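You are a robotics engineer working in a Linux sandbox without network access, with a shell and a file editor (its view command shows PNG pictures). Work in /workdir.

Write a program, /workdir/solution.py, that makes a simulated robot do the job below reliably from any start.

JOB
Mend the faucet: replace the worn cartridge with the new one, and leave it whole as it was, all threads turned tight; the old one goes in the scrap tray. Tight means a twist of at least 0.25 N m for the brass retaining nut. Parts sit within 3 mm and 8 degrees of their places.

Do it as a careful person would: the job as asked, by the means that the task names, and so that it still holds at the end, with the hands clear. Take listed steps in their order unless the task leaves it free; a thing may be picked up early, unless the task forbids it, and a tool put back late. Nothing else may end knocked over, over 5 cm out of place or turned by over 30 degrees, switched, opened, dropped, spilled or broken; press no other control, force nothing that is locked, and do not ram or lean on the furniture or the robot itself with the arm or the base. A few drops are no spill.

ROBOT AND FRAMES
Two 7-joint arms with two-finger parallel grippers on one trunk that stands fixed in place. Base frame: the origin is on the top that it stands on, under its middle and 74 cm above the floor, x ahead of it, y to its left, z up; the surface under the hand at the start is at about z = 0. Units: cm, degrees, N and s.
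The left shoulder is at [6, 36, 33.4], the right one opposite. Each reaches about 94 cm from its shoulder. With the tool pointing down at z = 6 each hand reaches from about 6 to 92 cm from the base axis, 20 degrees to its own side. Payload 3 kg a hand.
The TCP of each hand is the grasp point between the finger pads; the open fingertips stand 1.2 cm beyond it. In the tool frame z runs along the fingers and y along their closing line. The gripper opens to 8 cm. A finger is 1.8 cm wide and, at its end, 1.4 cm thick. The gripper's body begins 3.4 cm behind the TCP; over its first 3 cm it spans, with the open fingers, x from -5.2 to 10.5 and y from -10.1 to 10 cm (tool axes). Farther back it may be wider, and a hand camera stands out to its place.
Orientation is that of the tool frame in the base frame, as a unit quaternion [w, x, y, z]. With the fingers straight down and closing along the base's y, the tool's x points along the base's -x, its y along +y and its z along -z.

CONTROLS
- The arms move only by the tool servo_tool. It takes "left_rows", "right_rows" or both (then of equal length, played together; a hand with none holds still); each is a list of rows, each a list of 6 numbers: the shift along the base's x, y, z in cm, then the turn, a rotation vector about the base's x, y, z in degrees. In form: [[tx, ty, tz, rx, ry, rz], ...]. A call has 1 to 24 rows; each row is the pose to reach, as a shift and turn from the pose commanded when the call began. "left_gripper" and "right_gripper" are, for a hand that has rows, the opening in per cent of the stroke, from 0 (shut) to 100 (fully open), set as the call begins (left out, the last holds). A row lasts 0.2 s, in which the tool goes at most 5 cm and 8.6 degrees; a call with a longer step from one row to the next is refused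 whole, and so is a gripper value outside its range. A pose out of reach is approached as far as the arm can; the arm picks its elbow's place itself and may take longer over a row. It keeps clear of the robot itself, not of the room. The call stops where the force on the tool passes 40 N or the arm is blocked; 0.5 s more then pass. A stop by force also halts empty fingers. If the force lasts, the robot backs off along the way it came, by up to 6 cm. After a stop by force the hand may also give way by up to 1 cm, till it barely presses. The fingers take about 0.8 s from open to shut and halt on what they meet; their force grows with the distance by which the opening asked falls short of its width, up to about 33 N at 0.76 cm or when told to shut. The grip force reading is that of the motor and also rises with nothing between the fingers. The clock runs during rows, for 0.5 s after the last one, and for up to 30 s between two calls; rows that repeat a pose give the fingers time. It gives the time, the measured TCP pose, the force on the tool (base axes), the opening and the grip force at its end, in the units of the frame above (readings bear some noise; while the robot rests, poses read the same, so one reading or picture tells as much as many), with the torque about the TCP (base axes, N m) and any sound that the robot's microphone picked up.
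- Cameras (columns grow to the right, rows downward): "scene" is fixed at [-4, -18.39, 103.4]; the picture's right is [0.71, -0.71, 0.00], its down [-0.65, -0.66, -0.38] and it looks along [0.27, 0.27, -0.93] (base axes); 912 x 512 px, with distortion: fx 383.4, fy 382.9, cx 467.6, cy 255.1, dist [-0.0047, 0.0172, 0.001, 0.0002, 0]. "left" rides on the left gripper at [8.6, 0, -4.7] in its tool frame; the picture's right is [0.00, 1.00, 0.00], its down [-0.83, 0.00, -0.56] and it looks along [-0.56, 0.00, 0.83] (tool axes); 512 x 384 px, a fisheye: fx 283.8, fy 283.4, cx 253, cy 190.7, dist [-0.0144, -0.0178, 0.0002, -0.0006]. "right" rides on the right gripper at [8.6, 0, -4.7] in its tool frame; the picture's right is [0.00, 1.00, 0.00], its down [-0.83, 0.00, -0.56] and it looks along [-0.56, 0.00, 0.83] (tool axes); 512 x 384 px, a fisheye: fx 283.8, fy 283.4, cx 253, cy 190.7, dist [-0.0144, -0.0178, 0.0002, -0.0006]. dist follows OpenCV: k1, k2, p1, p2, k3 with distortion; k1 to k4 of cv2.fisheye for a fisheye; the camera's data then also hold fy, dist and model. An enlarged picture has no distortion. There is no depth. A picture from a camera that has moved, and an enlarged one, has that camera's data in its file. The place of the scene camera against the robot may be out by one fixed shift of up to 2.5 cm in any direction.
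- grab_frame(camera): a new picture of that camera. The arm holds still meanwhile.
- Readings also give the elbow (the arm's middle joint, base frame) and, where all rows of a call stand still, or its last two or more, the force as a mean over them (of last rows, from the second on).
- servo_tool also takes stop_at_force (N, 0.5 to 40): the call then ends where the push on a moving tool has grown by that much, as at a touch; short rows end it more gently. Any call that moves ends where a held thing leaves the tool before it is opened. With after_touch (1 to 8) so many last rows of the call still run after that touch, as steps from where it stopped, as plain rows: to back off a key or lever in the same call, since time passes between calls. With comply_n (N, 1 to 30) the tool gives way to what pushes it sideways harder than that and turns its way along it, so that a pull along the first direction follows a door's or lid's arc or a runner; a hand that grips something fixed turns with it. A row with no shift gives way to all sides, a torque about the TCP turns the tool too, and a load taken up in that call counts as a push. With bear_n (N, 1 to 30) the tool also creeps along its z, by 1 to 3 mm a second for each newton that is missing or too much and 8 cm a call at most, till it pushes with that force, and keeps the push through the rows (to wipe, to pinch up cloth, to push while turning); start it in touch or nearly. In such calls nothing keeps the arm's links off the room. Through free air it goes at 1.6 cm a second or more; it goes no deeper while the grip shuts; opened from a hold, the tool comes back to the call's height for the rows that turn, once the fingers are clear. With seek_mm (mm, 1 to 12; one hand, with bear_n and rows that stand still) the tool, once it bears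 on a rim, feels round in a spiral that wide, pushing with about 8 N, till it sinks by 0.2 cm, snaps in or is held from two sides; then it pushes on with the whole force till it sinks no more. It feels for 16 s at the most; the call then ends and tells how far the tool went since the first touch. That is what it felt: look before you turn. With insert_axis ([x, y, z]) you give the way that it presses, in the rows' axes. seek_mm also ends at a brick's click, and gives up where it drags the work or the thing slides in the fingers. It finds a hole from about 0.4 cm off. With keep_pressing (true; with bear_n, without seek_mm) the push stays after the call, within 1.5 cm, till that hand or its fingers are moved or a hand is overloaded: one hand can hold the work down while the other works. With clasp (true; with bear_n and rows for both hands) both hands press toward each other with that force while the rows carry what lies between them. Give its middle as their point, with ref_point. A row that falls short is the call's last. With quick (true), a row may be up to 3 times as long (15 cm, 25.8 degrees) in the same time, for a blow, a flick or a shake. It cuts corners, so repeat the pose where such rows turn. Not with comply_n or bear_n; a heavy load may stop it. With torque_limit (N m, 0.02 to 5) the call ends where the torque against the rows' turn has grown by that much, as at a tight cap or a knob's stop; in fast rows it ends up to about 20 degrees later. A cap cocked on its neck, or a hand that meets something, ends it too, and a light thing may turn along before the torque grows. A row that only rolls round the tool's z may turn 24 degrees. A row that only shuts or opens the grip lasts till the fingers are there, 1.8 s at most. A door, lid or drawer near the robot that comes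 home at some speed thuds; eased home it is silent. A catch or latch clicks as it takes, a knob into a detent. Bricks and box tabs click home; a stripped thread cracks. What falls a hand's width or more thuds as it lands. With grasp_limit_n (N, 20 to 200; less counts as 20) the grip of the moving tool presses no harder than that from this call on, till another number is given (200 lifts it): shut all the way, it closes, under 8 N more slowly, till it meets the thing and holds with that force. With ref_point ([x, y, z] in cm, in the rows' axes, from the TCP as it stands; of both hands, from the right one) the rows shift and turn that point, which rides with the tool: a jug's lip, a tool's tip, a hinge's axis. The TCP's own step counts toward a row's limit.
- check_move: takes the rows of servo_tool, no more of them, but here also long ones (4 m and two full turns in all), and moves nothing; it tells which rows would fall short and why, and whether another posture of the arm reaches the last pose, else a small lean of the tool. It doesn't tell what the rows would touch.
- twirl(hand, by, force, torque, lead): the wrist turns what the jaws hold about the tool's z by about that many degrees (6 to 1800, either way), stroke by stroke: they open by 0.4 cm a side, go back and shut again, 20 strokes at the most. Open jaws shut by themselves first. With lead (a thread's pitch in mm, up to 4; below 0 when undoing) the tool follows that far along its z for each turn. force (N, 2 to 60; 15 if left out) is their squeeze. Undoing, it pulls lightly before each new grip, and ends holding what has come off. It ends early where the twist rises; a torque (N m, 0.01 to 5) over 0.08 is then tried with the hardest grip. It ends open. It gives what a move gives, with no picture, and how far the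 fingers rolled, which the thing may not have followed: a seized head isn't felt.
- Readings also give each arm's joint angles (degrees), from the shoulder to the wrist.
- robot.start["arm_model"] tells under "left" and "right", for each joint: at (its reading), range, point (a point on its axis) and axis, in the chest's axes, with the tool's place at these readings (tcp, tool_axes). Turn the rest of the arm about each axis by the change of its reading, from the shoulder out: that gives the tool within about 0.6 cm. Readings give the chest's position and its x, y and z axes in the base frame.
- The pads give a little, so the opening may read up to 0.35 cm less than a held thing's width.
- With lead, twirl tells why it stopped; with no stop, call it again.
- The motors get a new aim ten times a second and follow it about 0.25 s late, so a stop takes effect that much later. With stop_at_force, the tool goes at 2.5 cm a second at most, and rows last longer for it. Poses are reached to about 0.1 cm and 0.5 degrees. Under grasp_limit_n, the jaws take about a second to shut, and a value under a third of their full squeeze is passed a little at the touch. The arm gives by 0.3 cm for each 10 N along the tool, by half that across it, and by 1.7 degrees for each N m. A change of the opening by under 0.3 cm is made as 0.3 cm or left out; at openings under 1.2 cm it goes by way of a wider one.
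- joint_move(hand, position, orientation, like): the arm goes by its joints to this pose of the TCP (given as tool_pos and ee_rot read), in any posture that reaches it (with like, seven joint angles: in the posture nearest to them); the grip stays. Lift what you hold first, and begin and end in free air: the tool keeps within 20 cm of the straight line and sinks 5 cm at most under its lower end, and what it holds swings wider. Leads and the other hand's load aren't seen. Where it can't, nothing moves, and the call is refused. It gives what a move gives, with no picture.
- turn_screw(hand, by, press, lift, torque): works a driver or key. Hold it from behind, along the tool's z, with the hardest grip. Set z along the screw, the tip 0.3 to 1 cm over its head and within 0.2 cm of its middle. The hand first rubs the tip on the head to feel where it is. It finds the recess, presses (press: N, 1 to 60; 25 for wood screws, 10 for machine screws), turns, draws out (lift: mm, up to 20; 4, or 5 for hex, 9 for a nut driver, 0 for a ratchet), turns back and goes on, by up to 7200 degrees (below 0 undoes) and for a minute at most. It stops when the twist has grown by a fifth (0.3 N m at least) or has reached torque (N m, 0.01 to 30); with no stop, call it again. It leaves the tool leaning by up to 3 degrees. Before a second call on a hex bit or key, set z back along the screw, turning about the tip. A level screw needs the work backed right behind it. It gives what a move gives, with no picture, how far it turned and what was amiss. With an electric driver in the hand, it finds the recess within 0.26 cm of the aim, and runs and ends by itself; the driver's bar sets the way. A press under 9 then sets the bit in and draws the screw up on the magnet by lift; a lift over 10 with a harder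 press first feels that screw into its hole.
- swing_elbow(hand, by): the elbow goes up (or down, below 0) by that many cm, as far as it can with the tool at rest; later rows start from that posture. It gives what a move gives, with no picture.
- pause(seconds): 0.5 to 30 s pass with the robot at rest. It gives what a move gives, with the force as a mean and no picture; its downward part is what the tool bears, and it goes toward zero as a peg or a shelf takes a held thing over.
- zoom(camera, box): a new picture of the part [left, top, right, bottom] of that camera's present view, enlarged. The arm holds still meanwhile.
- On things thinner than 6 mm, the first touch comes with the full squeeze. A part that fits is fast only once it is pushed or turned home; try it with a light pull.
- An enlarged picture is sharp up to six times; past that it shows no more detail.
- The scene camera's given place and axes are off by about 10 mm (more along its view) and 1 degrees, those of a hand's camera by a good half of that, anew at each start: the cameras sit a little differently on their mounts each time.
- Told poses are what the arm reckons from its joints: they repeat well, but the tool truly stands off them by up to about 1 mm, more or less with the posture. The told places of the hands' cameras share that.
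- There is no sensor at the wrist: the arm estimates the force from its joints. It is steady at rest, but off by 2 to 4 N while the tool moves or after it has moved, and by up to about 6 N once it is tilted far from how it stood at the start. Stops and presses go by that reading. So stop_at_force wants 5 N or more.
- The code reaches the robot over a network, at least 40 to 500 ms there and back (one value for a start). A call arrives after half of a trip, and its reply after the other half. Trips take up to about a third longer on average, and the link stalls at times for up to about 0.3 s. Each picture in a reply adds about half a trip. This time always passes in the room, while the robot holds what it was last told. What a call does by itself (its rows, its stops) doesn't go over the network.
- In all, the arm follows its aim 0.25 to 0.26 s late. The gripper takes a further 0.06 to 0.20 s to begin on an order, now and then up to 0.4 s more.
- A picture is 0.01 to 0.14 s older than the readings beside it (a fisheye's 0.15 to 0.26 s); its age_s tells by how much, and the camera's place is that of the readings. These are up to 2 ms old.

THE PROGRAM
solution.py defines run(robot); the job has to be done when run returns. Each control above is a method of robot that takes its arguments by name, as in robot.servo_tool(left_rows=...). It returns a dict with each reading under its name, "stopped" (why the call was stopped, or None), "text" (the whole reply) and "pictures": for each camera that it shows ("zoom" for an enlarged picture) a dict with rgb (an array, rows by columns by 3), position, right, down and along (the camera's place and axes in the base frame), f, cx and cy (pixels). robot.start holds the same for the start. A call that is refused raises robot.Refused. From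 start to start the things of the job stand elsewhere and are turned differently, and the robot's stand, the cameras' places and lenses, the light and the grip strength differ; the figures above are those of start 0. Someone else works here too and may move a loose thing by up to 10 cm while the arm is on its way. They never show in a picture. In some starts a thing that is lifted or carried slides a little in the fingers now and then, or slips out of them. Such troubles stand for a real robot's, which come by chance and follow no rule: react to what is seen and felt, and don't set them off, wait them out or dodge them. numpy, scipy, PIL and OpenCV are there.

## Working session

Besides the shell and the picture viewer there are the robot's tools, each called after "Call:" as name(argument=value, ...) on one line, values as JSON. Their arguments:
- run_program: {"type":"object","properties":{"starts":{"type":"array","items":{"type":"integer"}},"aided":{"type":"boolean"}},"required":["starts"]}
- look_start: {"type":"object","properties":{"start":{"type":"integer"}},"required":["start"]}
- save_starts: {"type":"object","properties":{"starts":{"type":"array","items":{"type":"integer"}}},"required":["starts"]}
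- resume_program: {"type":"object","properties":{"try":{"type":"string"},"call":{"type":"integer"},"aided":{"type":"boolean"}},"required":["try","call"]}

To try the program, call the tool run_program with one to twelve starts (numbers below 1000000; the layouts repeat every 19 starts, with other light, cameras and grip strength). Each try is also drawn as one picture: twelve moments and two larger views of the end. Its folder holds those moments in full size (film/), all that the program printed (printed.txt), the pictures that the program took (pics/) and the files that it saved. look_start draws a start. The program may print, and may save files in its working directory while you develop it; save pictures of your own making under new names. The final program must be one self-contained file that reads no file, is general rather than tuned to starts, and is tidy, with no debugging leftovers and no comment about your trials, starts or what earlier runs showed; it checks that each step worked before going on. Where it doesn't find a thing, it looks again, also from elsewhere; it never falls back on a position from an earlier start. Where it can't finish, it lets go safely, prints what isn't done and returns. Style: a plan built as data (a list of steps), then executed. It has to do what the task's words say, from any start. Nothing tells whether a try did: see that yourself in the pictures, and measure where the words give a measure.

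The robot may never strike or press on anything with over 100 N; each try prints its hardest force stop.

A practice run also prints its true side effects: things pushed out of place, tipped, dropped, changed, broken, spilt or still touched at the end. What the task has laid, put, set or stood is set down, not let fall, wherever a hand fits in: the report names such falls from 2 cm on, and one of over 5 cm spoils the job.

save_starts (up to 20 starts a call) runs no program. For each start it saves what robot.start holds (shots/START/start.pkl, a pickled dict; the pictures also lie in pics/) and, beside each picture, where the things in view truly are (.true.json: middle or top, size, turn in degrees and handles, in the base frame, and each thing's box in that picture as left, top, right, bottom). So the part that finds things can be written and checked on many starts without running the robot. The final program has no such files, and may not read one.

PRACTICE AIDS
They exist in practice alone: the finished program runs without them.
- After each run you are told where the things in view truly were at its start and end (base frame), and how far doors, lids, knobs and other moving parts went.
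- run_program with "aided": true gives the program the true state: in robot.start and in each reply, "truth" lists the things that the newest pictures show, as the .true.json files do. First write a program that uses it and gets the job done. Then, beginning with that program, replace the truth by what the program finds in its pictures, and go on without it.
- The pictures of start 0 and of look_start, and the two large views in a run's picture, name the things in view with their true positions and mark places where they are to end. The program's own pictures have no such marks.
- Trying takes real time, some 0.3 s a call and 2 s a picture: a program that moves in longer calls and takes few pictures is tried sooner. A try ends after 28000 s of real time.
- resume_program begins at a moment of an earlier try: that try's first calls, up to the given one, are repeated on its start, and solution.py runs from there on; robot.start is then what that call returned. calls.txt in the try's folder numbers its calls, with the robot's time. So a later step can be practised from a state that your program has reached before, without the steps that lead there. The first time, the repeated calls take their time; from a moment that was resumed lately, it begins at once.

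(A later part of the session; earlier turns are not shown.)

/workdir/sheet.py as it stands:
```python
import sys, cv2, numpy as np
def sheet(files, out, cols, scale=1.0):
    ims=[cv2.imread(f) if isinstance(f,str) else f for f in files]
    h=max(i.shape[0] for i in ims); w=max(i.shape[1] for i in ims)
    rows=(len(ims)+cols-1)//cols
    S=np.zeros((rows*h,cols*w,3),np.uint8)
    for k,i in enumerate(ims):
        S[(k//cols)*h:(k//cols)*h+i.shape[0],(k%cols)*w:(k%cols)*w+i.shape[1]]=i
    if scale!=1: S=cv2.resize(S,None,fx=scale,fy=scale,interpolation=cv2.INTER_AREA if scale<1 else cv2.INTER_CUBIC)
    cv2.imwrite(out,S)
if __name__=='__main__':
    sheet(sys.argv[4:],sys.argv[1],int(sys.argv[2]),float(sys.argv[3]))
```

View /workdir/v/a.png

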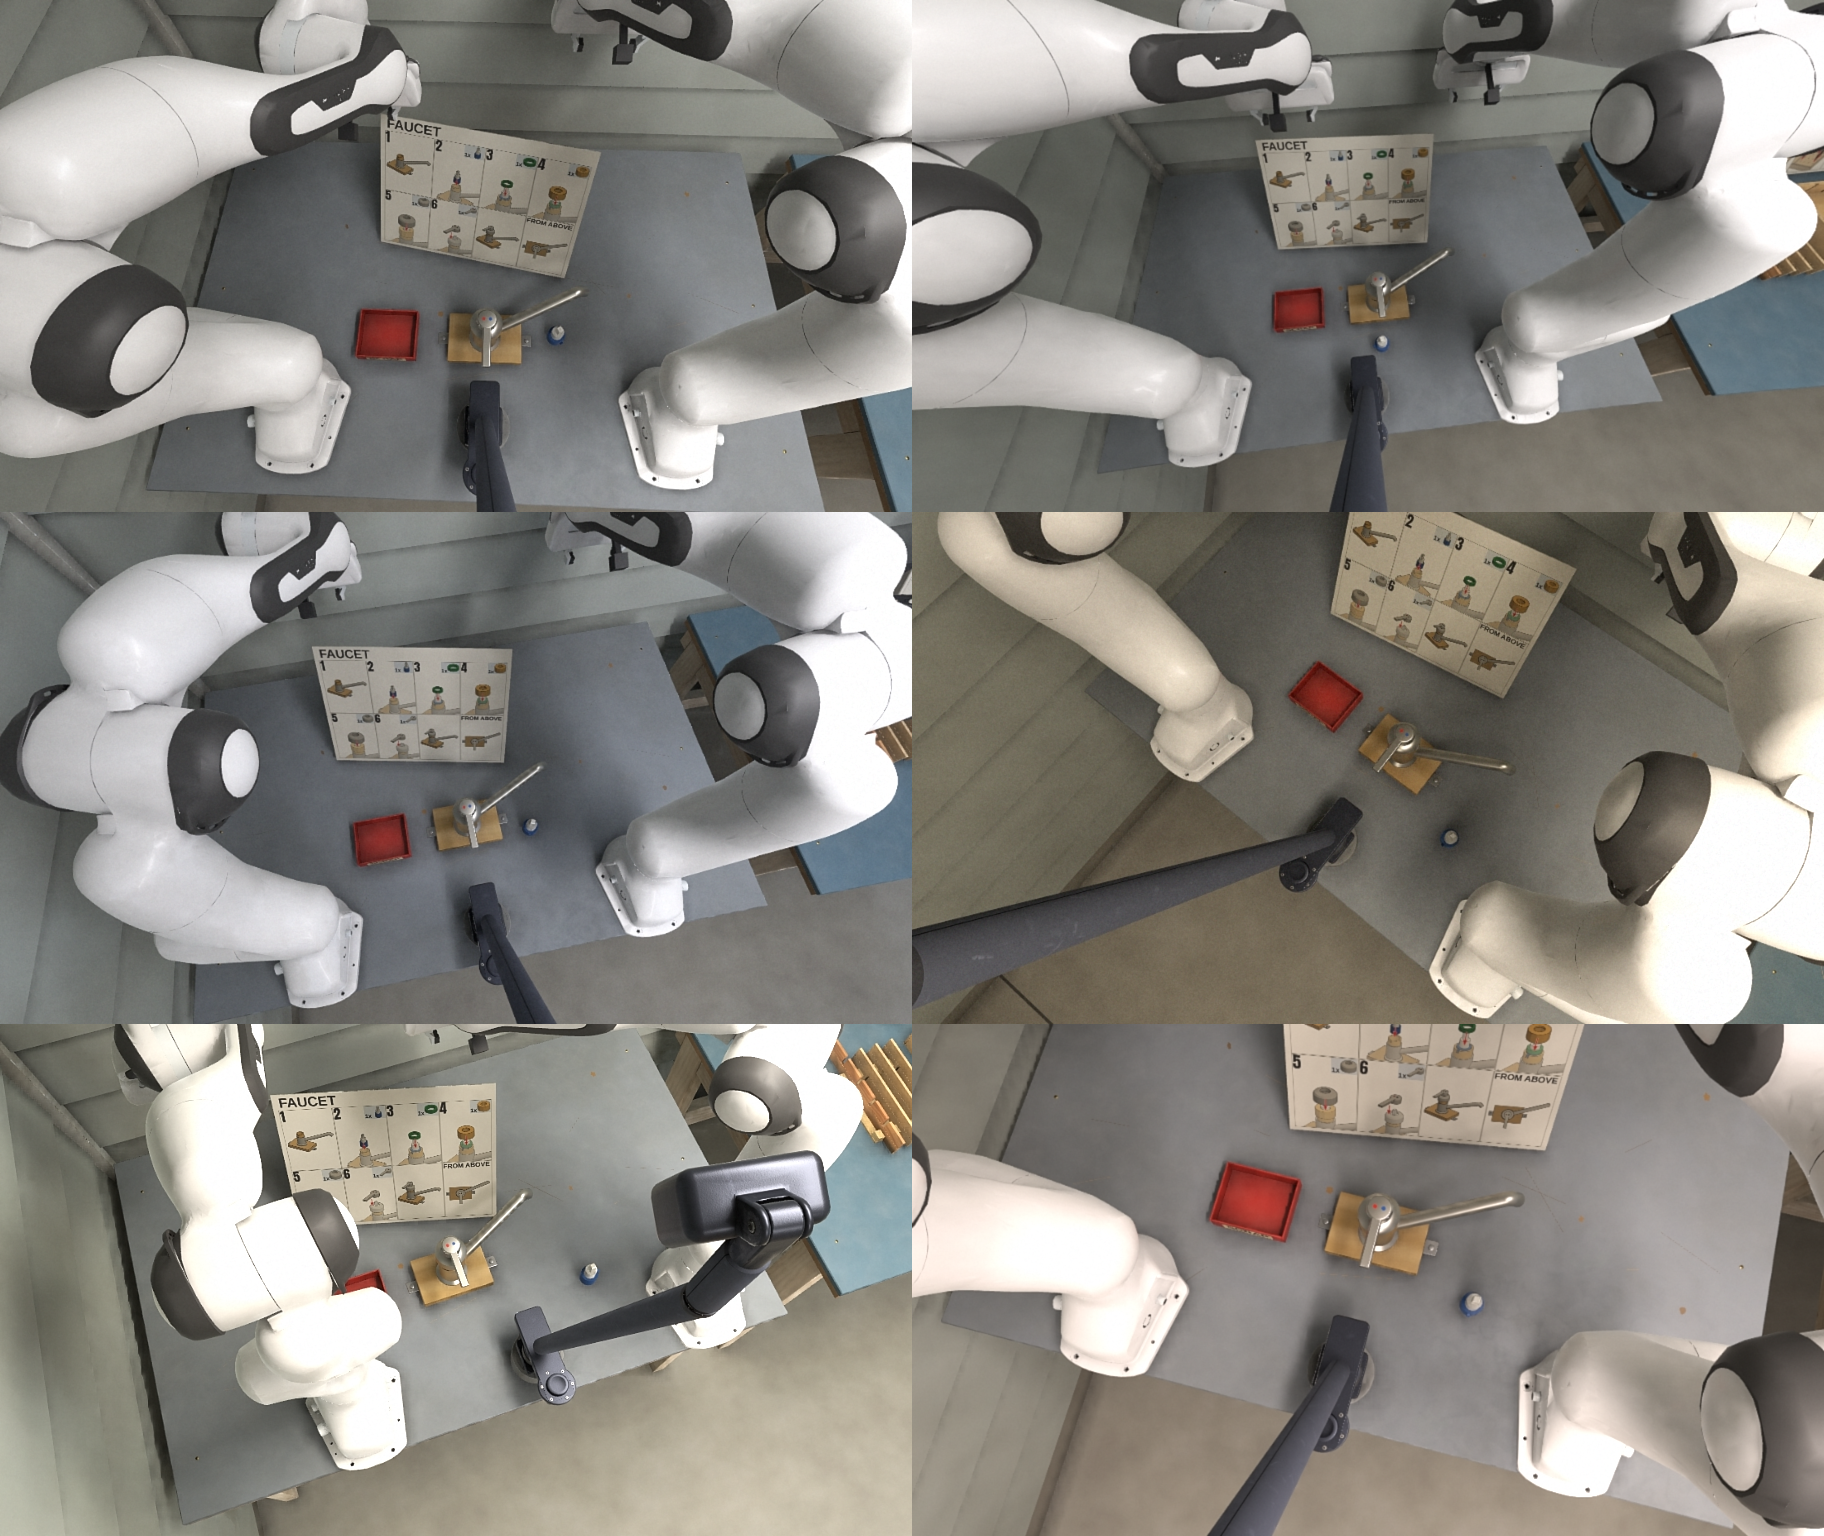

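View /workdir/v/b.png

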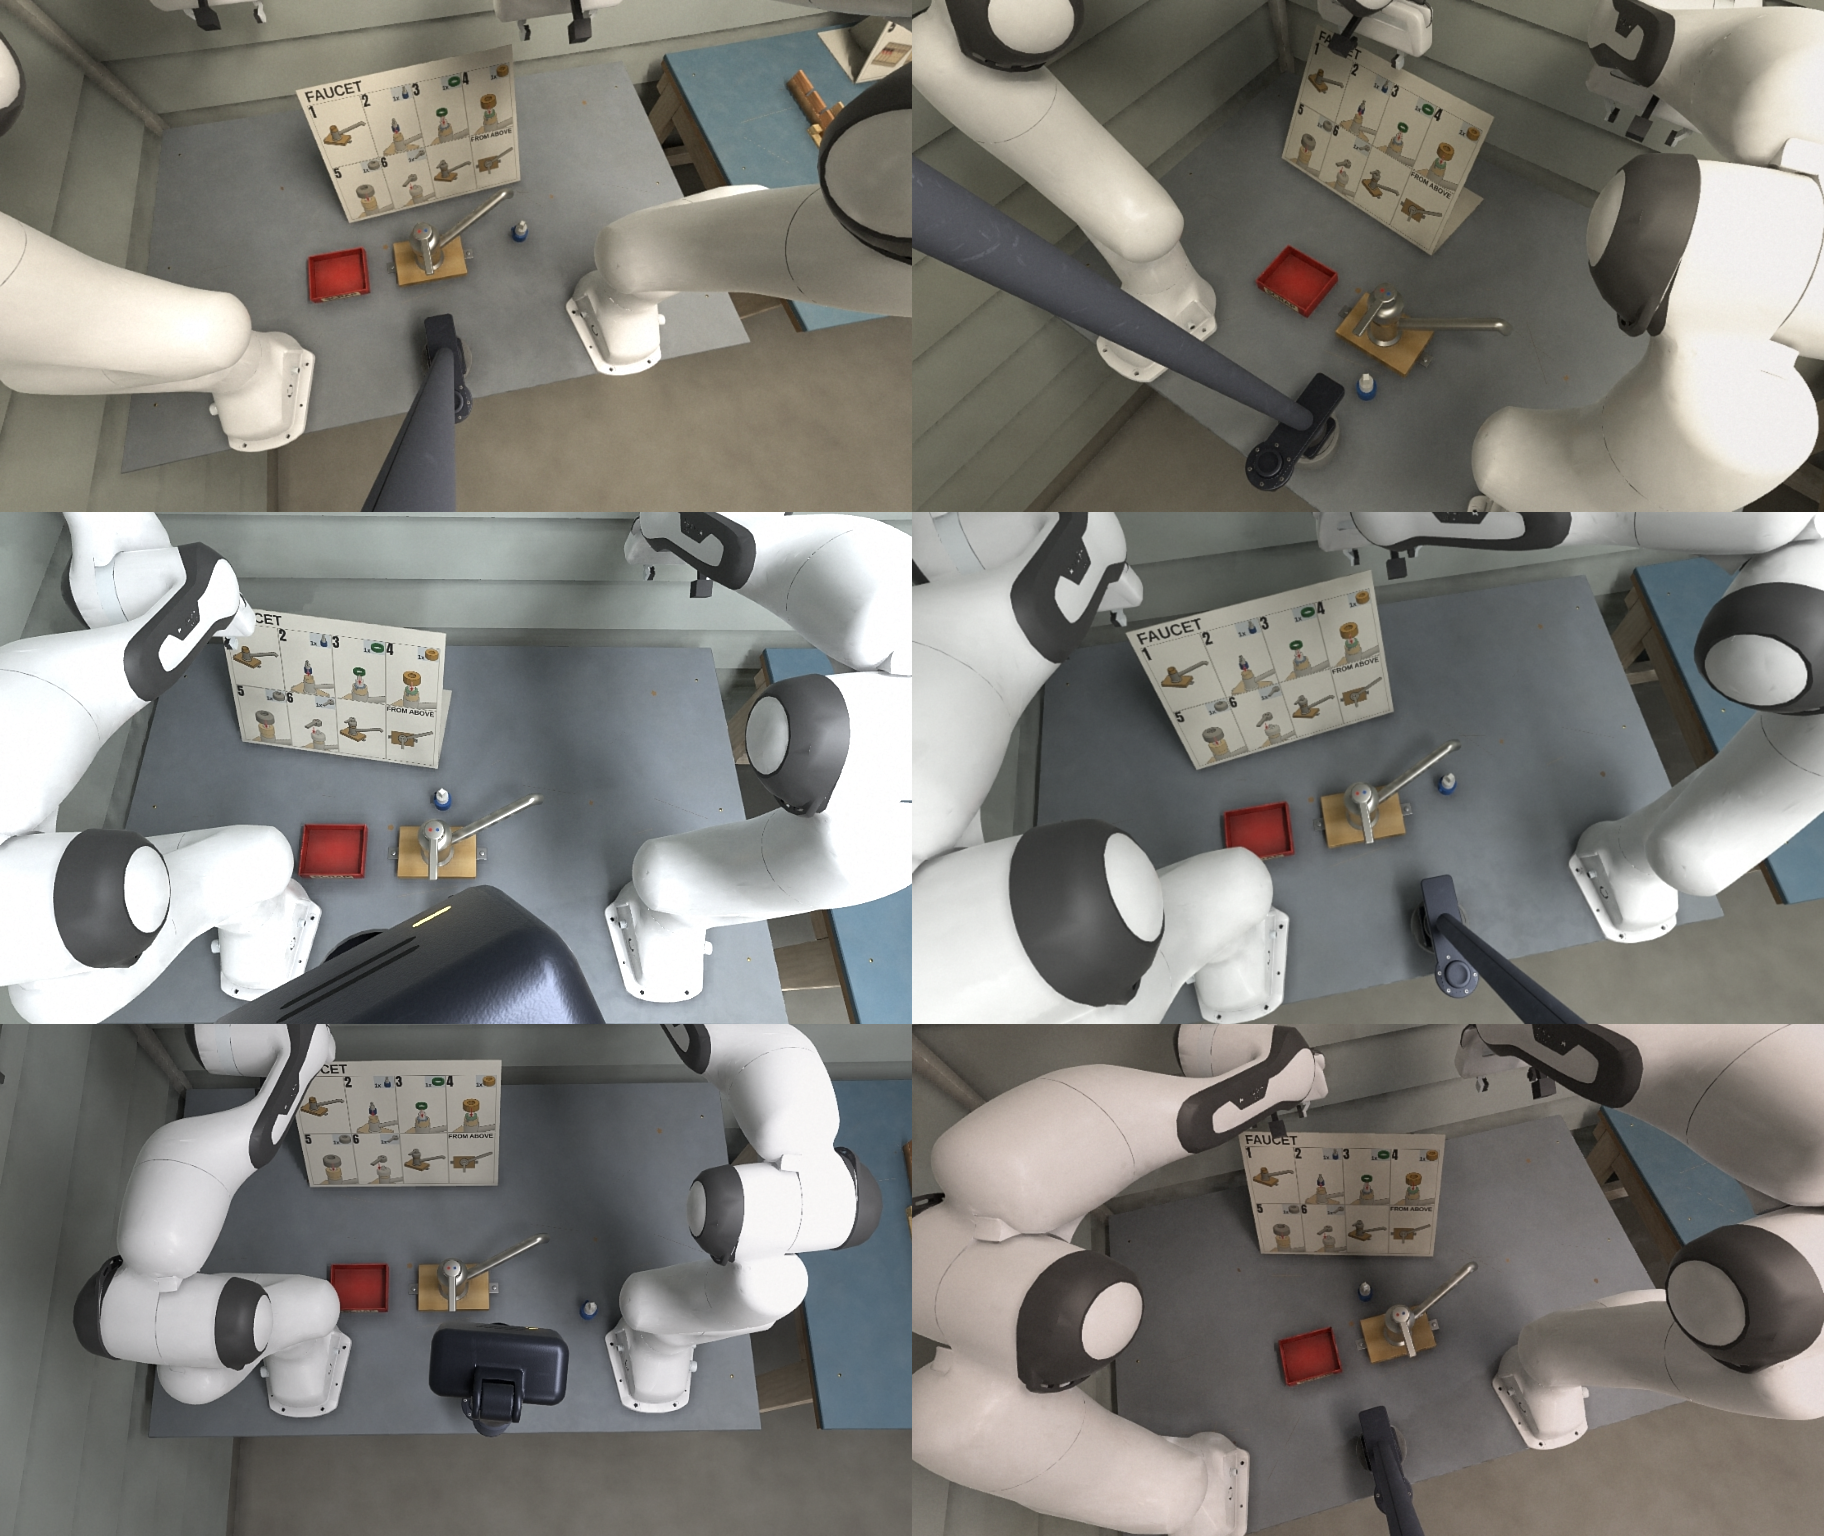

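```bash
cd /workdir; cat > solution.py <<'EOF'
import numpy as np, cv2
def save(n,p): cv2.imwrite(n+'.png', p['rgb'][:,:,::-1])
def run(robot):
    for i,b in enumerate([(380,125,500,205),(480,135,605,225),(378,190,490,265),(470,195,590,280),(430,280,600,380),(535,315,575,355)]):
        r=robot.zoom(camera='scene',box=list(b))
        print({k:v for k,v in r['pictures']['zoom'].items() if k!='rgb'}, r['pictures']['zoom']['rgb'].shape)
    print(r['text'])
    print([m for m in dir(robot) if not m.startswith('_')])
    r=robot.check_move(right_rows=[[-30,5,0,0,0,0],[-42,18,-10,0,0,0],[-42,18,-10,0,0,90]])
    print(r)
EOF
```

```text
(no output)
```

Call:
run_program(starts=[1], aided=true)

```text
start 1: the program ran to its end; ended at 1 s after 7 calls; force stops 0; side effects: none; picture: runs/002_start1/film.png
truly, at the start (base frame, cm): cartridge middle [18.3, -14.8, 3.4], turned -58.0 degrees; faucet lever middle [14.2, 0.0, 14.8], turned -90.0 degrees; trim dome middle [17.5, 0.0, 11.9], turned -90.0 degrees; scrap tray top [17.5, 20.0, 0.4], turned -90.0 degrees; leaflet middle [44.9, 1.7, 13.3], turned -100.0 degrees
truly, at the end (base frame, cm): cartridge middle [18.3, -14.8, 3.4], turned -58.0 degrees; faucet lever middle [14.2, 0.0, 14.8], turned -90.0 degrees; trim dome middle [17.5, 0.0, 11.9], turned -90.0 degrees; scrap tray top [17.5, 20.0, 0.4], turned -90.0 degrees; leaflet middle [44.9, 1.7, 13.3], turned -100.0 degrees
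{'position': array([-6.85,  3.37, 99.95]), 'right': array([ 0.0429, -0.9991,  0.    ]), 'down': array([-0.9152, -0.0393, -0.4011]), 'along': array([ 0.4007,  0.0172, -0.916 ]), 'f': 3097.7, 'cx': 632.9, 'cy': 835.2, 'age_s': 0.048} (514, 912, 3)
{'position': array([-6.85,  3.37, 99.95]), 'right': array([ 0.0429, -0.9991,  0.    ]), 'down': array([-0.9152, -0.0393, -0.4011]), 'along': array([ 0.4007,  0.0172, -0.916 ]), 'f': 2754.1, 'cx': 29.2, 'cy': 685.6, 'age_s': 0.038} (514, 912, 3)
{'position': array([-6.85,  3.37, 99.95]), 'right': array([ 0.0429, -0.9991,  0.    ]), 'down': array([-0.9152, -0.0393, -0.4011]), 'along': array([ 0.4007,  0.0172, -0.916 ]), 'f': 3307.4, 'cx': 685.9, 'cy': 445.9, 'age_s': 0.028} (514, 912, 3)
{'position': array([-6.85,  3.37, 99.95]), 'right': array([ 0.0429, -0.9991,  0.    ]), 'down': array([-0.9152, -0.0393, -0.4011]), 'along': array([ 0.4007,  0.0172, -0.916 ]), 'f': 2918.6, 'cx': 79.2, 'cy': 363.3, 'age_s': 0.041} (514, 912, 3)
{'position': array([-6.85,  3.37, 99.95]), 'right': array([ 0.0429, -0.9991,  0.    ]), 'down': array([-0.9152, -0.0393, -0.4011]), 'along': array([ 0.4007,  0.0172, -0.916 ]), 'f': 2483.2, 'cx': 212.5, 'cy': -128.1, 'age_s': 0.031} (514, 912, 3)
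{'position': array([-6.85,  3.37, 99.95]), 'right': array([ 0.0429, -0.9991,  0.    ]), 'down': array([-0.9152, -0.0393, -0.4011]), 'along': array([ 0.4007,  0.0172, -0.916 ]), 'f': 6208.0, 'cx': -665.4, 'cy': -769.8, 'age_s': 0.031} (514, 912, 3)
12.84 times; it has an f, cx and cy of its own
['Refused', 'start']
{'stopped': None, 'text': 'every row is in reach', 'every row is in reach': '', 'truth': [{'name': 'cartridge', 'centre': [18.3, -14.8, 3.4], 'size': [3.5, 3.9, 6.8], 'yaw': -58.0, 'tilt': 0, 'foot_top_z': [0.0, 6.8]}, {'name': 'faucet lever', 'centre': [14.2, 0.0, 14.8], 'size': [3.8, 10.4, 2.2], 'yaw': -90.0, 'tilt': 4, 'foot_top_z': [13.3, 16.3]}, {'name': 'trim dome', 'centre': [17.5, 0.0, 11.9], 'size': [6.2, 5.9, 3.1], 'yaw': -90.0, 'tilt': 0, 'foot_top_z': [10.4, 13.5]}, {'name': 'scrap tray', 'top': [17.5, 20.0, 0.4], 'size': [11.0, 9.0], 'yaw': -90.0}, {'name': 'leaflet', 'centre': [44.9, 1.7, 13.3], 'size': [42.0, 19.3, 26.5], 'yaw': -100.0, 'tilt': 0, 'foot_top_z': [0.0, 26.5]}], 'pictures': {}}
```

```bash
cd /workdir; ls -R runs/002_start1; cat runs/002_start1/calls.txt; python3 sheet.py v/a.png 2 1 runs/002_start1/pics/*zoom*.png
```

```text
runs/002_start1:
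calls.txt
film
film.png
pics
printed.txt
solution.py

runs/002_start1/film:
00_0s.png
01_0s.png
02_0s.png
03_0s.png
04_0s.png
05_0s.png
06_1s.png
07_1s.png
08_1s.png
09_1s.png
10_1s.png
11_1s.png

runs/002_start1/pics:
000_left.json
000_left.png
000_right.json
000_right.png
000_scene.json
000_scene.png
001_zoom.json
001_zoom.png
002_zoom.json
002_zoom.png
003_zoom.json
003_zoom.png
004_zoom.json
004_zoom.png
005_zoom.json
005_zoom.png
006_zoom.json
006_zoom.png
1 0.1 s zoom
2 0.2 s zoom
3 0.2 s zoom
4 0.3 s zoom
5 0.4 s zoom
6 0.5 s zoom
7 0.6 s check_move
```

View /workdir/v/a.png

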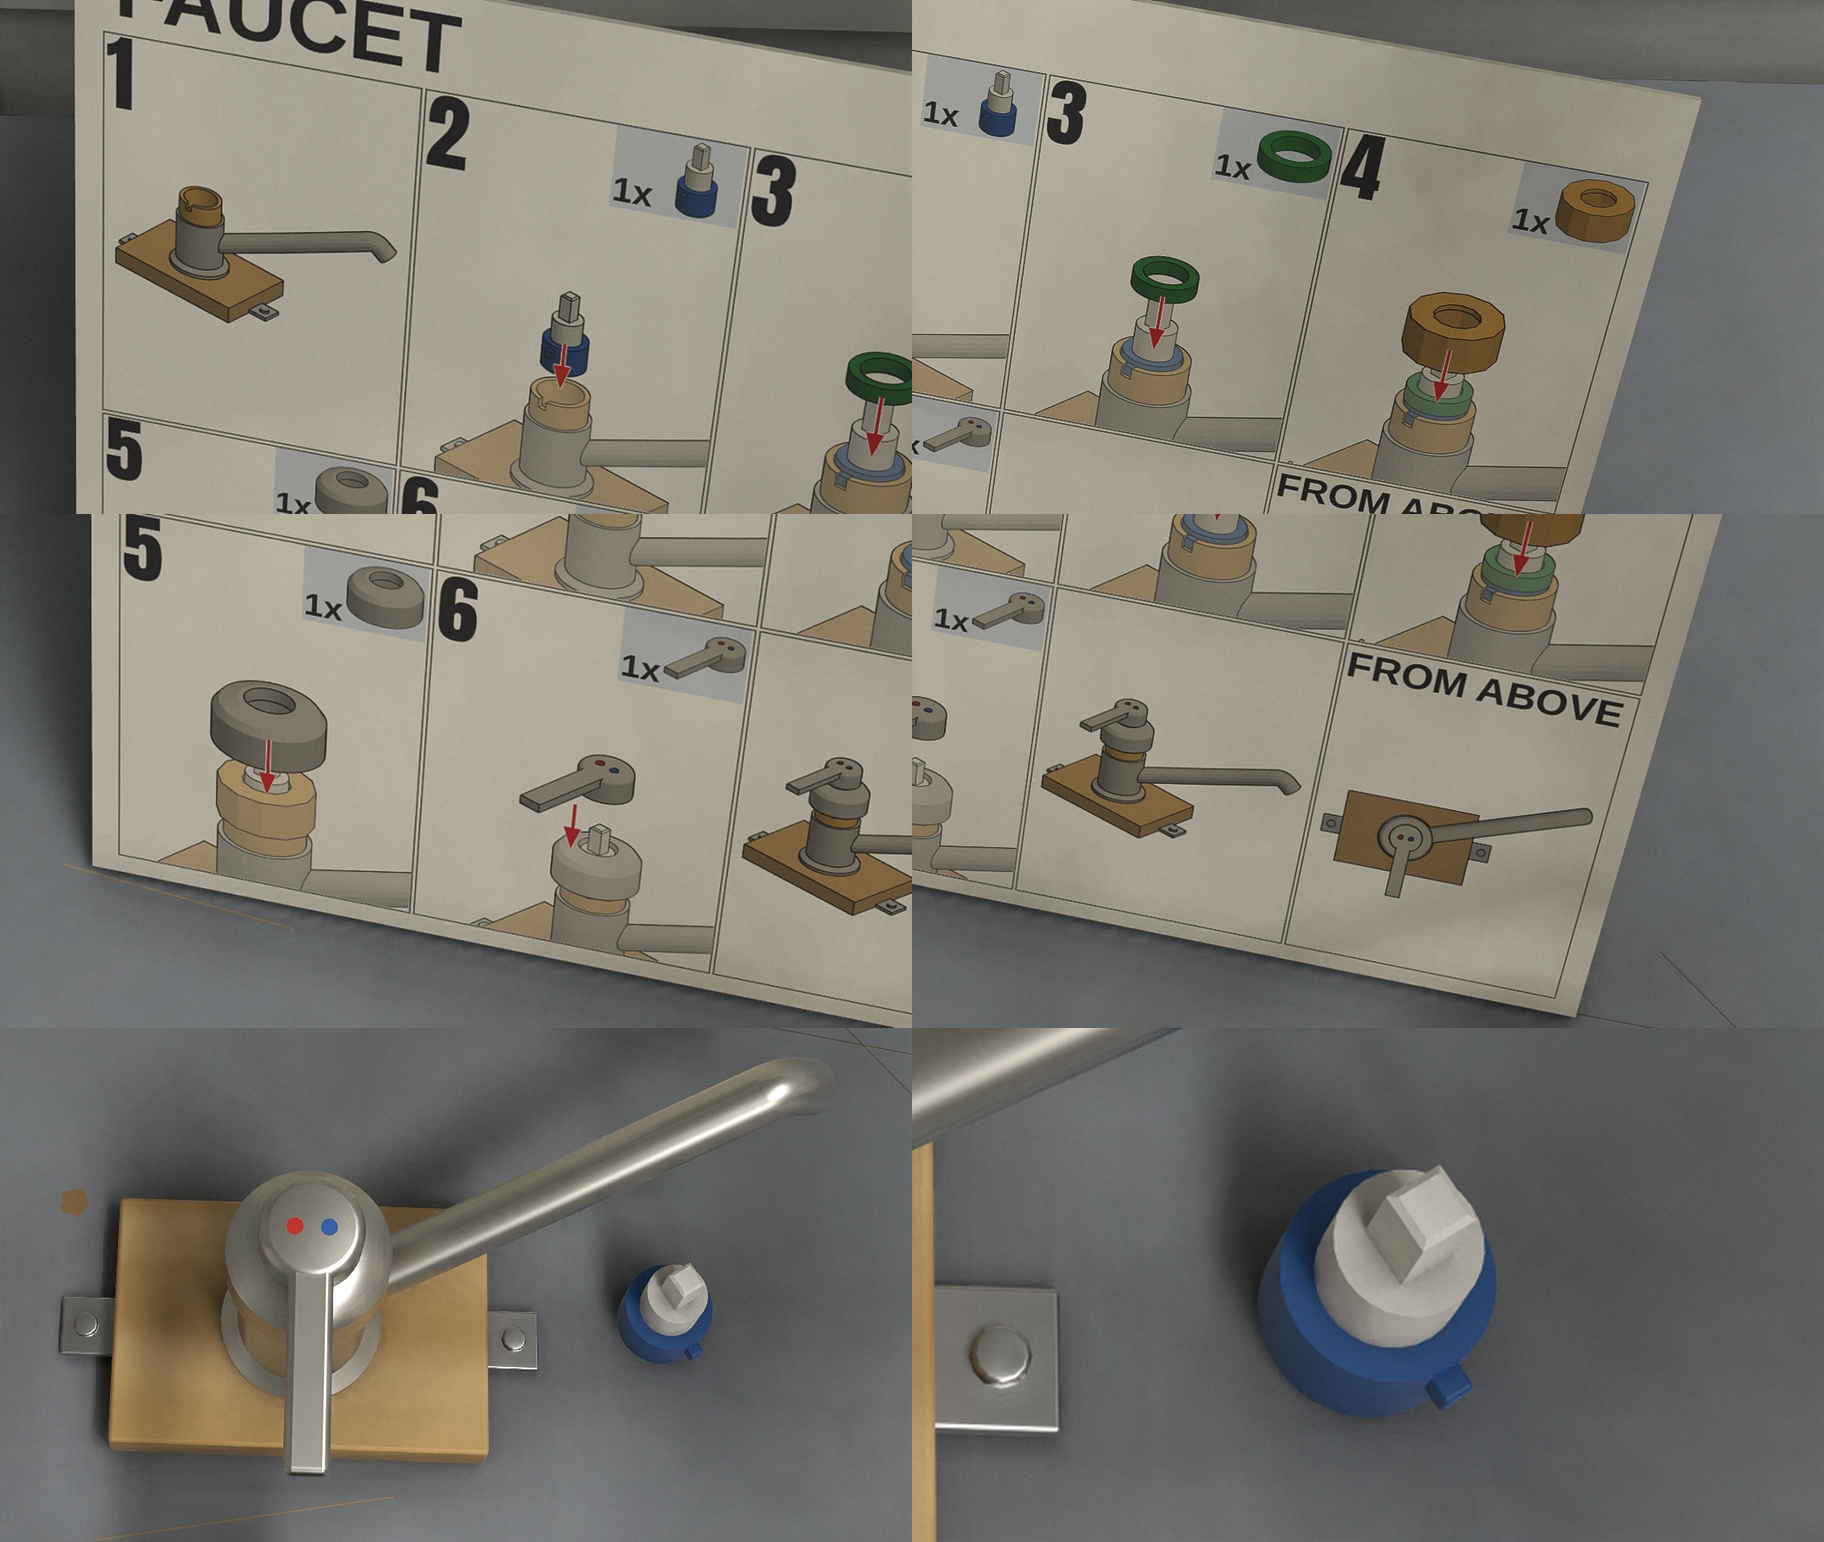

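```bash
cd /workdir; cat > xlib.py <<'EOF'
import numpy as np, cv2, pickle
from scipy.spatial.transform import Rotation as Rot
np.set_printoptions(precision=3, suppress=True, linewidth=160)
DOWN=Rot.from_quat([0,1,0,0])
def ori(yaw,tilt=0): return Rot.from_euler('z',yaw,degrees=True)*DOWN*Rot.from_euler('y',tilt,degrees=True)
class X:
    def __init__(s,robot,hand='right'):
        s.r=robot; s.h=hand; s.last=robot.start; s.n=0; s.log=[]; s.truth=robot.start.get('truth',[])
    def g(s,k): return s.last[s.h+'_'+k]
    @property
    def p(s): return np.array(s.g('tool_pos'),float)
    @property
    def R(s):
        w,x,y,z=s.g('ee_rot'); return Rot.from_quat([x,y,z,w])
    @property
    def yaw(s):
        m=s.R.as_matrix(); y=np.degrees(np.arctan2(-m[1,0],-m[0,0]))
        j=s.g('joint angles'); p=s.p
        est=np.degrees(np.arctan2(p[1]+36,p[0]-6))-j[6]
        return y+360*round((est-y)/360)
    def take(s,r,tag=''):
        if s.h+'_tool_pos' in r: s.last=r
        if r.get('truth'): s.truth=r['truth']
        extra={k:v for k,v in r.items() if not k.startswith(('left','right','chest')) and k not in('text','pictures','truth','time_s','stopped')}
        print(f"{tag} t={r.get('time_s')} p={s.p} yaw={s.yaw:.2f} lean={s.R.apply([0,0,1])[:2]*57.3} F={s.g('ft_force')} T={s.g('wrist_torque')} w={s.g('width')} gf={s.g('grasp_force')} stop={r['stopped']} pics={list(r['pictures'])}",extra or '')
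        return r
    def rows(s,rows,grip=None,tag='',**kw):
        a={s.h+'_rows':[[float(v) for v in r] for r in rows]}
        if grip is not None: a[s.h+'_gripper']=float(np.clip(grip/8*100,0,100))
        return s.take(s.r.servo_tool(**a,**kw),tag)
    def go(s,p=None,yaw=None,tilt=0,step=4.,grip=None,tag='go',**kw):
        p=s.p if p is None else np.array(p,float); yaw=s.yaw if yaw is None else yaw
        while True:
            dy=yaw-s.yaw; f=min(1,150/max(abs(dy),1e-6), 23*step/max(np.linalg.norm(p-s.p),1e-6))
            d=(p-s.p)*f; rv=(ori(s.yaw+dy*f,tilt)*s.R.inv()).as_rotvec(degrees=True)
            n=int(max(1,np.ceil(np.linalg.norm(d)/step),np.ceil(np.linalg.norm(rv)/8)))
            r=s.rows([np.r_[d,rv]*(i+1)/n for i in range(n)],grip,tag,**kw)
            if f>=1 or r['stopped']: return r
    def grip(s,w,**kw): return s.rows([[0]*6],w,'grip',**kw)
    def pic(s,name,cam=None,box=None):
        cam=cam or s.h
        r=s.r.grab_frame(camera=cam) if box is None else s.r.zoom(camera=cam,box=list(box))
        p=r['pictures'][cam if box is None else 'zoom']
        if r.get('truth'): s.truth=r['truth']
        cv2.imwrite(name+'.png',p['rgb'][:,:,::-1])
        pickle.dump(dict(pic=p,p=s.p,R=s.R.as_matrix(),truth=r.get('truth'),w=s.g('width')),open(name+'.pkl','wb'))
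        return p
    def T(s,name):
        for t in s.truth:
            if t['name']==name: return t
    def tell(s):
        for t in s.truth: print('    ',t)
EOF
cat > e.py <<'EOF'
def run(robot):
    x=X(robot); F=np.array(x.T('trim dome')['centre'])*[1,1,0]
    x.go([x.p[0],x.p[1],38]); r=x.go([32,-10,36],60); print(r['text'])
    x.go(F+[0,0,30],90); x.pic('a0'); 
    x.go(F+[0,0,19],90); x.pic('a1'); x.pic('a2',box=(150,130,360,290)); print(x.g('joint angles'))
    x.go(F+[0,0,19],90); x.go(F+[0,0,19],90)
    x.go(F+[0,0,19],180); x.pic('a3'); print(x.g('joint angles'))
    x.go(F+[0,0,19],250); x.pic('a4'); print(x.g('joint angles'))
    x.go(F+[0,0,19],0); x.pic('a5'); print(x.g('joint angles'))
    x.go(F+[0,0,19],-40); x.pic('a6'); print(x.g('joint angles'))
    x.go(F+[0,0,19],0); x.go(F+[0,0,14.4],0); x.pic('a7')
    x.grip(0); x.pic('a8')
    for i in range(6):
        x.rows([[0,0,.15,0,0,0],[0,0,.3,0,0,0]],tag='pull')
    x.go(F+[0,0,20],0); x.pic('a9'); x.pic('a10','scene'); x.tell()
EOF
cat xlib.py e.py > solution.py
```

```text
(no output)
```

Call:
run_program(starts=[1], aided=true)

```text
start 1: the program ran to its end; ended at 33 s after 32 calls; force stops 0; side effects: faucet lever is still touched; picture: runs/003_start1/film.png
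truly, at the start (base frame, cm): cartridge middle [18.3, -14.8, 3.4], turned -58.0 degrees; faucet lever middle [14.2, 0.0, 14.8], turned -90.0 degrees; trim dome middle [17.5, 0.0, 11.9], turned -90.0 degrees; scrap tray top [17.5, 20.0, 0.4], turned -90.0 degrees; leaflet middle [44.9, 1.7, 13.3], turned -100.0 degrees
truly, at the end (base frame, cm): cartridge middle [18.3, -14.8, 3.4], turned -58.0 degrees; faucet lever middle [14.1, -0.1, 20.2], turned -90.0 degrees; trim dome middle [17.5, 0.0, 11.9], turned -90.0 degrees; scrap tray top [17.5, 20.0, 0.4], turned -90.0 degrees; scrap tray middle [17.5, 20.0, 1.5], turned -90.0 degrees; leaflet middle [44.9, 1.7, 13.3], turned -100.0 degrees
5  -0.   18.98] yaw=-0.12 lean=[-0.229 -0.229] F=[0.8, -0.9, -1.4] T=[0.22, 0.04, 0.04] w=8.0 gf=0.1 stop=None pics=[] 
[32.4, -19.2, 43.1, 158.2, 21.6, 38.4, 56.8]
go t=22.2 p=[17.53 -0.01 19.  ] yaw=-39.99 lean=[ 0.068 -0.147] F=[1.1, 0.4, -1.1] T=[0.0, -0.01, 0.02] w=8.0 gf=0.1 stop=None pics=[] 
[25.8, -21.7, 50.6, 157.9, 26.5, 39.6, 93.2]
go t=23.8 p=[17.43  0.06 19.02] yaw=0.34 lean=[0.115 0.   ] F=[1.1, 0.8, -0.8] T=[-0.04, -0.04, -0.13] w=8.0 gf=0.0 stop=None pics=[] 
go t=24.8 p=[17.54 -0.04 14.41] yaw=-0.46 lean=[0.001 0.229] F=[0.2, 0.9, -1.3] T=[0.03, -0.02, 0.18] w=8.0 gf=0.0 stop=None pics=[] 
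grip t=26.5 p=[17.56  0.04 14.66] yaw=-0.46 lean=[-0.115  0.   ] F=[-0.6, -4.3, 9.6] T=[0.13, -0.06, 0.13] w=3.76 gf=44.1 stop=None pics=[] 
pull t=27.5 p=[17.55  0.04 14.67] yaw=-0.46 lean=[-0.229  0.001] F=[4.3, -1.0, -0.2] T=[0.13, -0.1, 0.14] w=3.76 gf=43.9 stop=None pics=[] 
pull t=28.5 p=[17.54 -0.01 14.95] yaw=-0.46 lean=[-0.229  0.001] F=[3.3, -1.0, -0.6] T=[0.31, 0.15, 0.01] w=3.76 gf=44.2 stop=None pics=[] 
pull t=29.4 p=[17.53 -0.03 15.26] yaw=-0.46 lean=[-0.114  0.115] F=[1.6, -0.3, -0.1] T=[0.22, 0.15, 0.02] w=3.76 gf=43.8 stop=None pics=[] 
pull t=30.4 p=[17.56 -0.03 15.59] yaw=-0.46 lean=[-0.229  0.116] F=[1.3, 1.9, -1.4] T=[-0.01, 0.02, -0.06] w=3.76 gf=44.2 stop=None pics=[] 
pull t=31.3 p=[17.53 -0.03 15.86] yaw=-0.46 lean=[-0.229  0.001] F=[1.5, 0.8, 0.1] T=[0.06, 0.07, -0.1] w=3.76 gf=44.1 stop=None pics=[] 
pull t=32.3 p=[17.54 -0.06 16.11] yaw=-0.46 lean=[-0.229  0.116] F=[-1.0, -0.3, -1.7] T=[0.21, -0.22, -0.01] w=3.76 gf=43.5 stop=None pics=[] 
go t=33.0 p=[17.45 -0.03 20.07] yaw=0.11 lean=[-0.229 -0.   ] F=[1.1, -0.5, -1.0] T=[0.08, 0.17, 0.19] w=3.76 gf=44.1 stop=None pics=[] 
     {'name': 'cartridge', 'centre': [18.3, -14.8, 3.4], 'size': [3.5, 3.9, 6.8], 'yaw': -58.0, 'tilt': 0, 'foot_top_z': [0.0, 6.8]}
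     {'name': 'faucet lever', 'centre': [14.1, -0.1, 20.2], 'size': [3.8, 10.4, 2.2], 'yaw': -90.0, 'tilt': 4, 'foot_top_z': [18.7, 21.6]}
     {'name': 'trim dome', 'centre': [17.5, 0.0, 11.9], 'size': [6.2, 5.9, 3.1], 'yaw': -90.0, 'tilt': 0, 'foot_top_z': [10.4, 13.5]}
     {'name': 'scrap tray', 'top': [17.5, 20.0, 0.4], 'size': [11.0, 9.0], 'yaw': -90.0}
     {'name': 'scrap tray', 'centre': [17.5, 20.0, 1.5], 'size': [12.0, 10.0, 3.0], 'yaw': -90.0, 'tilt': 0, 'foot_top_z': [0.0, 3.0]}
     {'name': 'leaflet', 'centre': [44.9, 1.7, 13.3], 'size': [42.0, 19.3, 26.5], 'yaw': -100.0, 'tilt': 0, 'foot_top_z': [0.0, 26.5]}
```

```bash
cd /workdir; R=runs/003_start1; head -40 $R/printed.txt; ls $R; python3 sheet.py v/a.png 3 1 $R/a{0,1,2,3,4,5,6,7,9}.png
```

```text
go t=0.8 p=[ 59.96 -18.76  37.95] yaw=0.00 lean=[0. 0.] F=[1.7, -1.5, 0.9] T=[0.19, 0.09, 0.08] w=8.0 gf=0.1 stop=None pics=[] 
go t=3.0 p=[ 31.95 -10.03  36.06] yaw=60.00 lean=[0.099 0.057] F=[0.4, 0.9, -0.9] T=[0.11, 0.13, -0.01] w=8.0 gf=0.0 stop=None pics=[] 
time_s: 3.0
left_tool_pos: [47.62, 22.06, 34.52]
left_ee_rot: [0.0, 0.0, 1.0, 0.0]
left_ft_force: [0.5, -0.3, 0.1]
left_wrist_torque: [-0.02, 0.1, 0.04]
left_width: 8.0
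left_grasp_force: 0.0
left_joint angles: [8.5, -19.6, 9.3, 137.3, 3.5, 62.2, 15.6]
left_elbow: [2.9, 35.08, 65.89]
right_tool_pos: [31.95, -10.03, 36.06]
right_ee_rot: [0.001, -0.5, 0.866, 0.0]
right_ft_force: [0.4, 0.9, -0.9]
right_wrist_torque: [0.11, 0.13, -0.01]
right_width: 8.0
right_grasp_force: 0.0
right_joint angles: [31.3, -34.5, 12.1, 146.7, 7.4, 67.2, -21.6]
right_elbow: [-4.52, -40.3, 64.0]
right joints allow a turn about the tool's z of: [180.0, -250.0]
chest position: [-0.01, 0.0, 33.4]
chest axes: [[1.0, 0.0, 0.0], [0.0, 1.0, 0.0], [0.0, 0.0, 1.0]]
go t=4.6 p=[17.51 -0.06 29.93] yaw=89.84 lean=[-0.    -0.324] F=[2.0, -0.7, -1.3] T=[0.11, 0.05, -0.07] w=8.0 gf=0.1 stop=None pics=[] 
go t=5.8 p=[17.48  0.06 19.13] yaw=89.84 lean=[0. 0.] F=[1.7, -0.3, 0.9] T=[0.19, 0.04, -0.01] w=8.0 gf=0.1 stop=None pics=[] 
[46.2, -16.6, 28.3, 158.7, 13.1, 36.9, -27.0]
go t=6.8 p=[17.56 -0.05 18.94] yaw=90.40 lean=[-0.001  0.162] F=[0.9, -0.5, 0.0] T=[0.08, 0.04, 0.03] w=8.0 gf=0.1 stop=None pics=[] 
go t=7.5 p=[17.44  0.06 18.97] yaw=89.92 lean=[0.    0.162] F=[1.7, -0.3, -0.7] T=[0.13, 0.19, 0.01] w=8.0 gf=0.2 stop=None pics=[] 
go t=10.4 p=[17.49  0.   18.99] yaw=180.34 lean=[-0.     0.115] F=[0.4, 1.4, 0.1] T=[0.13, 0.02, -0.01] w=8.0 gf=0.0 stop=None pics=[] 
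[59.3, -15.2, 14.0, 159.1, 6.2, 35.7, -112.5]
go t=12.9 p=[17.5  0.  19. ] yaw=249.89 lean=[0.094 0.066] F=[0.4, -0.4, 0.8] T=[0.09, 0.0, -0.01] w=8.0 gf=0.1 stop=None pics=[] 
[68.8, -14.9, 3.7, 159.2, 1.5, 35.5, -178.7]
go t=17.4 p=[17.58 -0.04 19.05] yaw=99.65 lean=[-0.337  0.134] F=[-1.0, 0.9, -1.5] T=[-0.12, -0.13, -0.21] w=8.0 gf=0.1 stop=None pics=[] 
go t=20.6 p=[17.5  -0.   18.98] yaw=-0.12 lean=[-0.229 -0.229] F=[0.8, -0.9, -1.4] T=[0.22, 0.04, 0.04] w=8.0 gf=0.1 stop=None pics=[] 
[32.4, -19.2, 43.1, 158.2, 21.6, 38.4, 56.8]
go t=22.2 p=[17.53 -0.01 19.  ] yaw=-39.99 lean=[ 0.068 -0.147] F=[1.1, 0.4, -1.1] T=[0.0, -0.01, 0.02] w=8.0 gf=0.1 stop=None pics=[] 
[25.8, -21.7, 50.6, 157.9, 26.5, 39.6, 93.2]
go t=23.8 p=[17.43  0.06 19.02] yaw=0.34 lean=[0.115 0.   ] F=[1.1, 0.8, -0.8] T=[-0.04, -0.04, -0.13] w=8.0 gf=0.0 stop=None pics=[] 
go t=24.8 p=[17.54 -0.04 14.41] yaw=-0.46 lean=[0.001 0.229] F=[0.2, 0.9, -1.3] T=[0.03, -0.02, 0.18] w=8.0 gf=0.0 stop=None pics=[] 
grip t=26.5 p=[17.56  0.04 14.66] yaw=-0.46 lean=[-0.115  0.   ] F=[-0.6, -4.3, 9.6] T=[0.13, -0.06, 0.13] w=3.76 gf=44.1 stop=None pics=[] 
pull t=27.5 p=[17.55  0.04 14.67] yaw=-0.46 lean=[-0.229  0.001] F=[4.3, -1.0, -0.2] T=[0.13, -0.1, 0.14] w=3.76 gf=43.9 stop=None pics=[] 
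a0.pkl
a0.png
a1.pkl
a1.png
a10.pkl
a10.png
a2.pkl
a2.png
a3.pkl
a3.png
a4.pkl
a4.png
a5.pkl
a5.png
a6.pkl
a6.png
a7.pkl
a7.png
a8.pkl
a8.png
a9.pkl
a9.png
calls.txt
film
film.png
pics
printed.txt
solution.py
```

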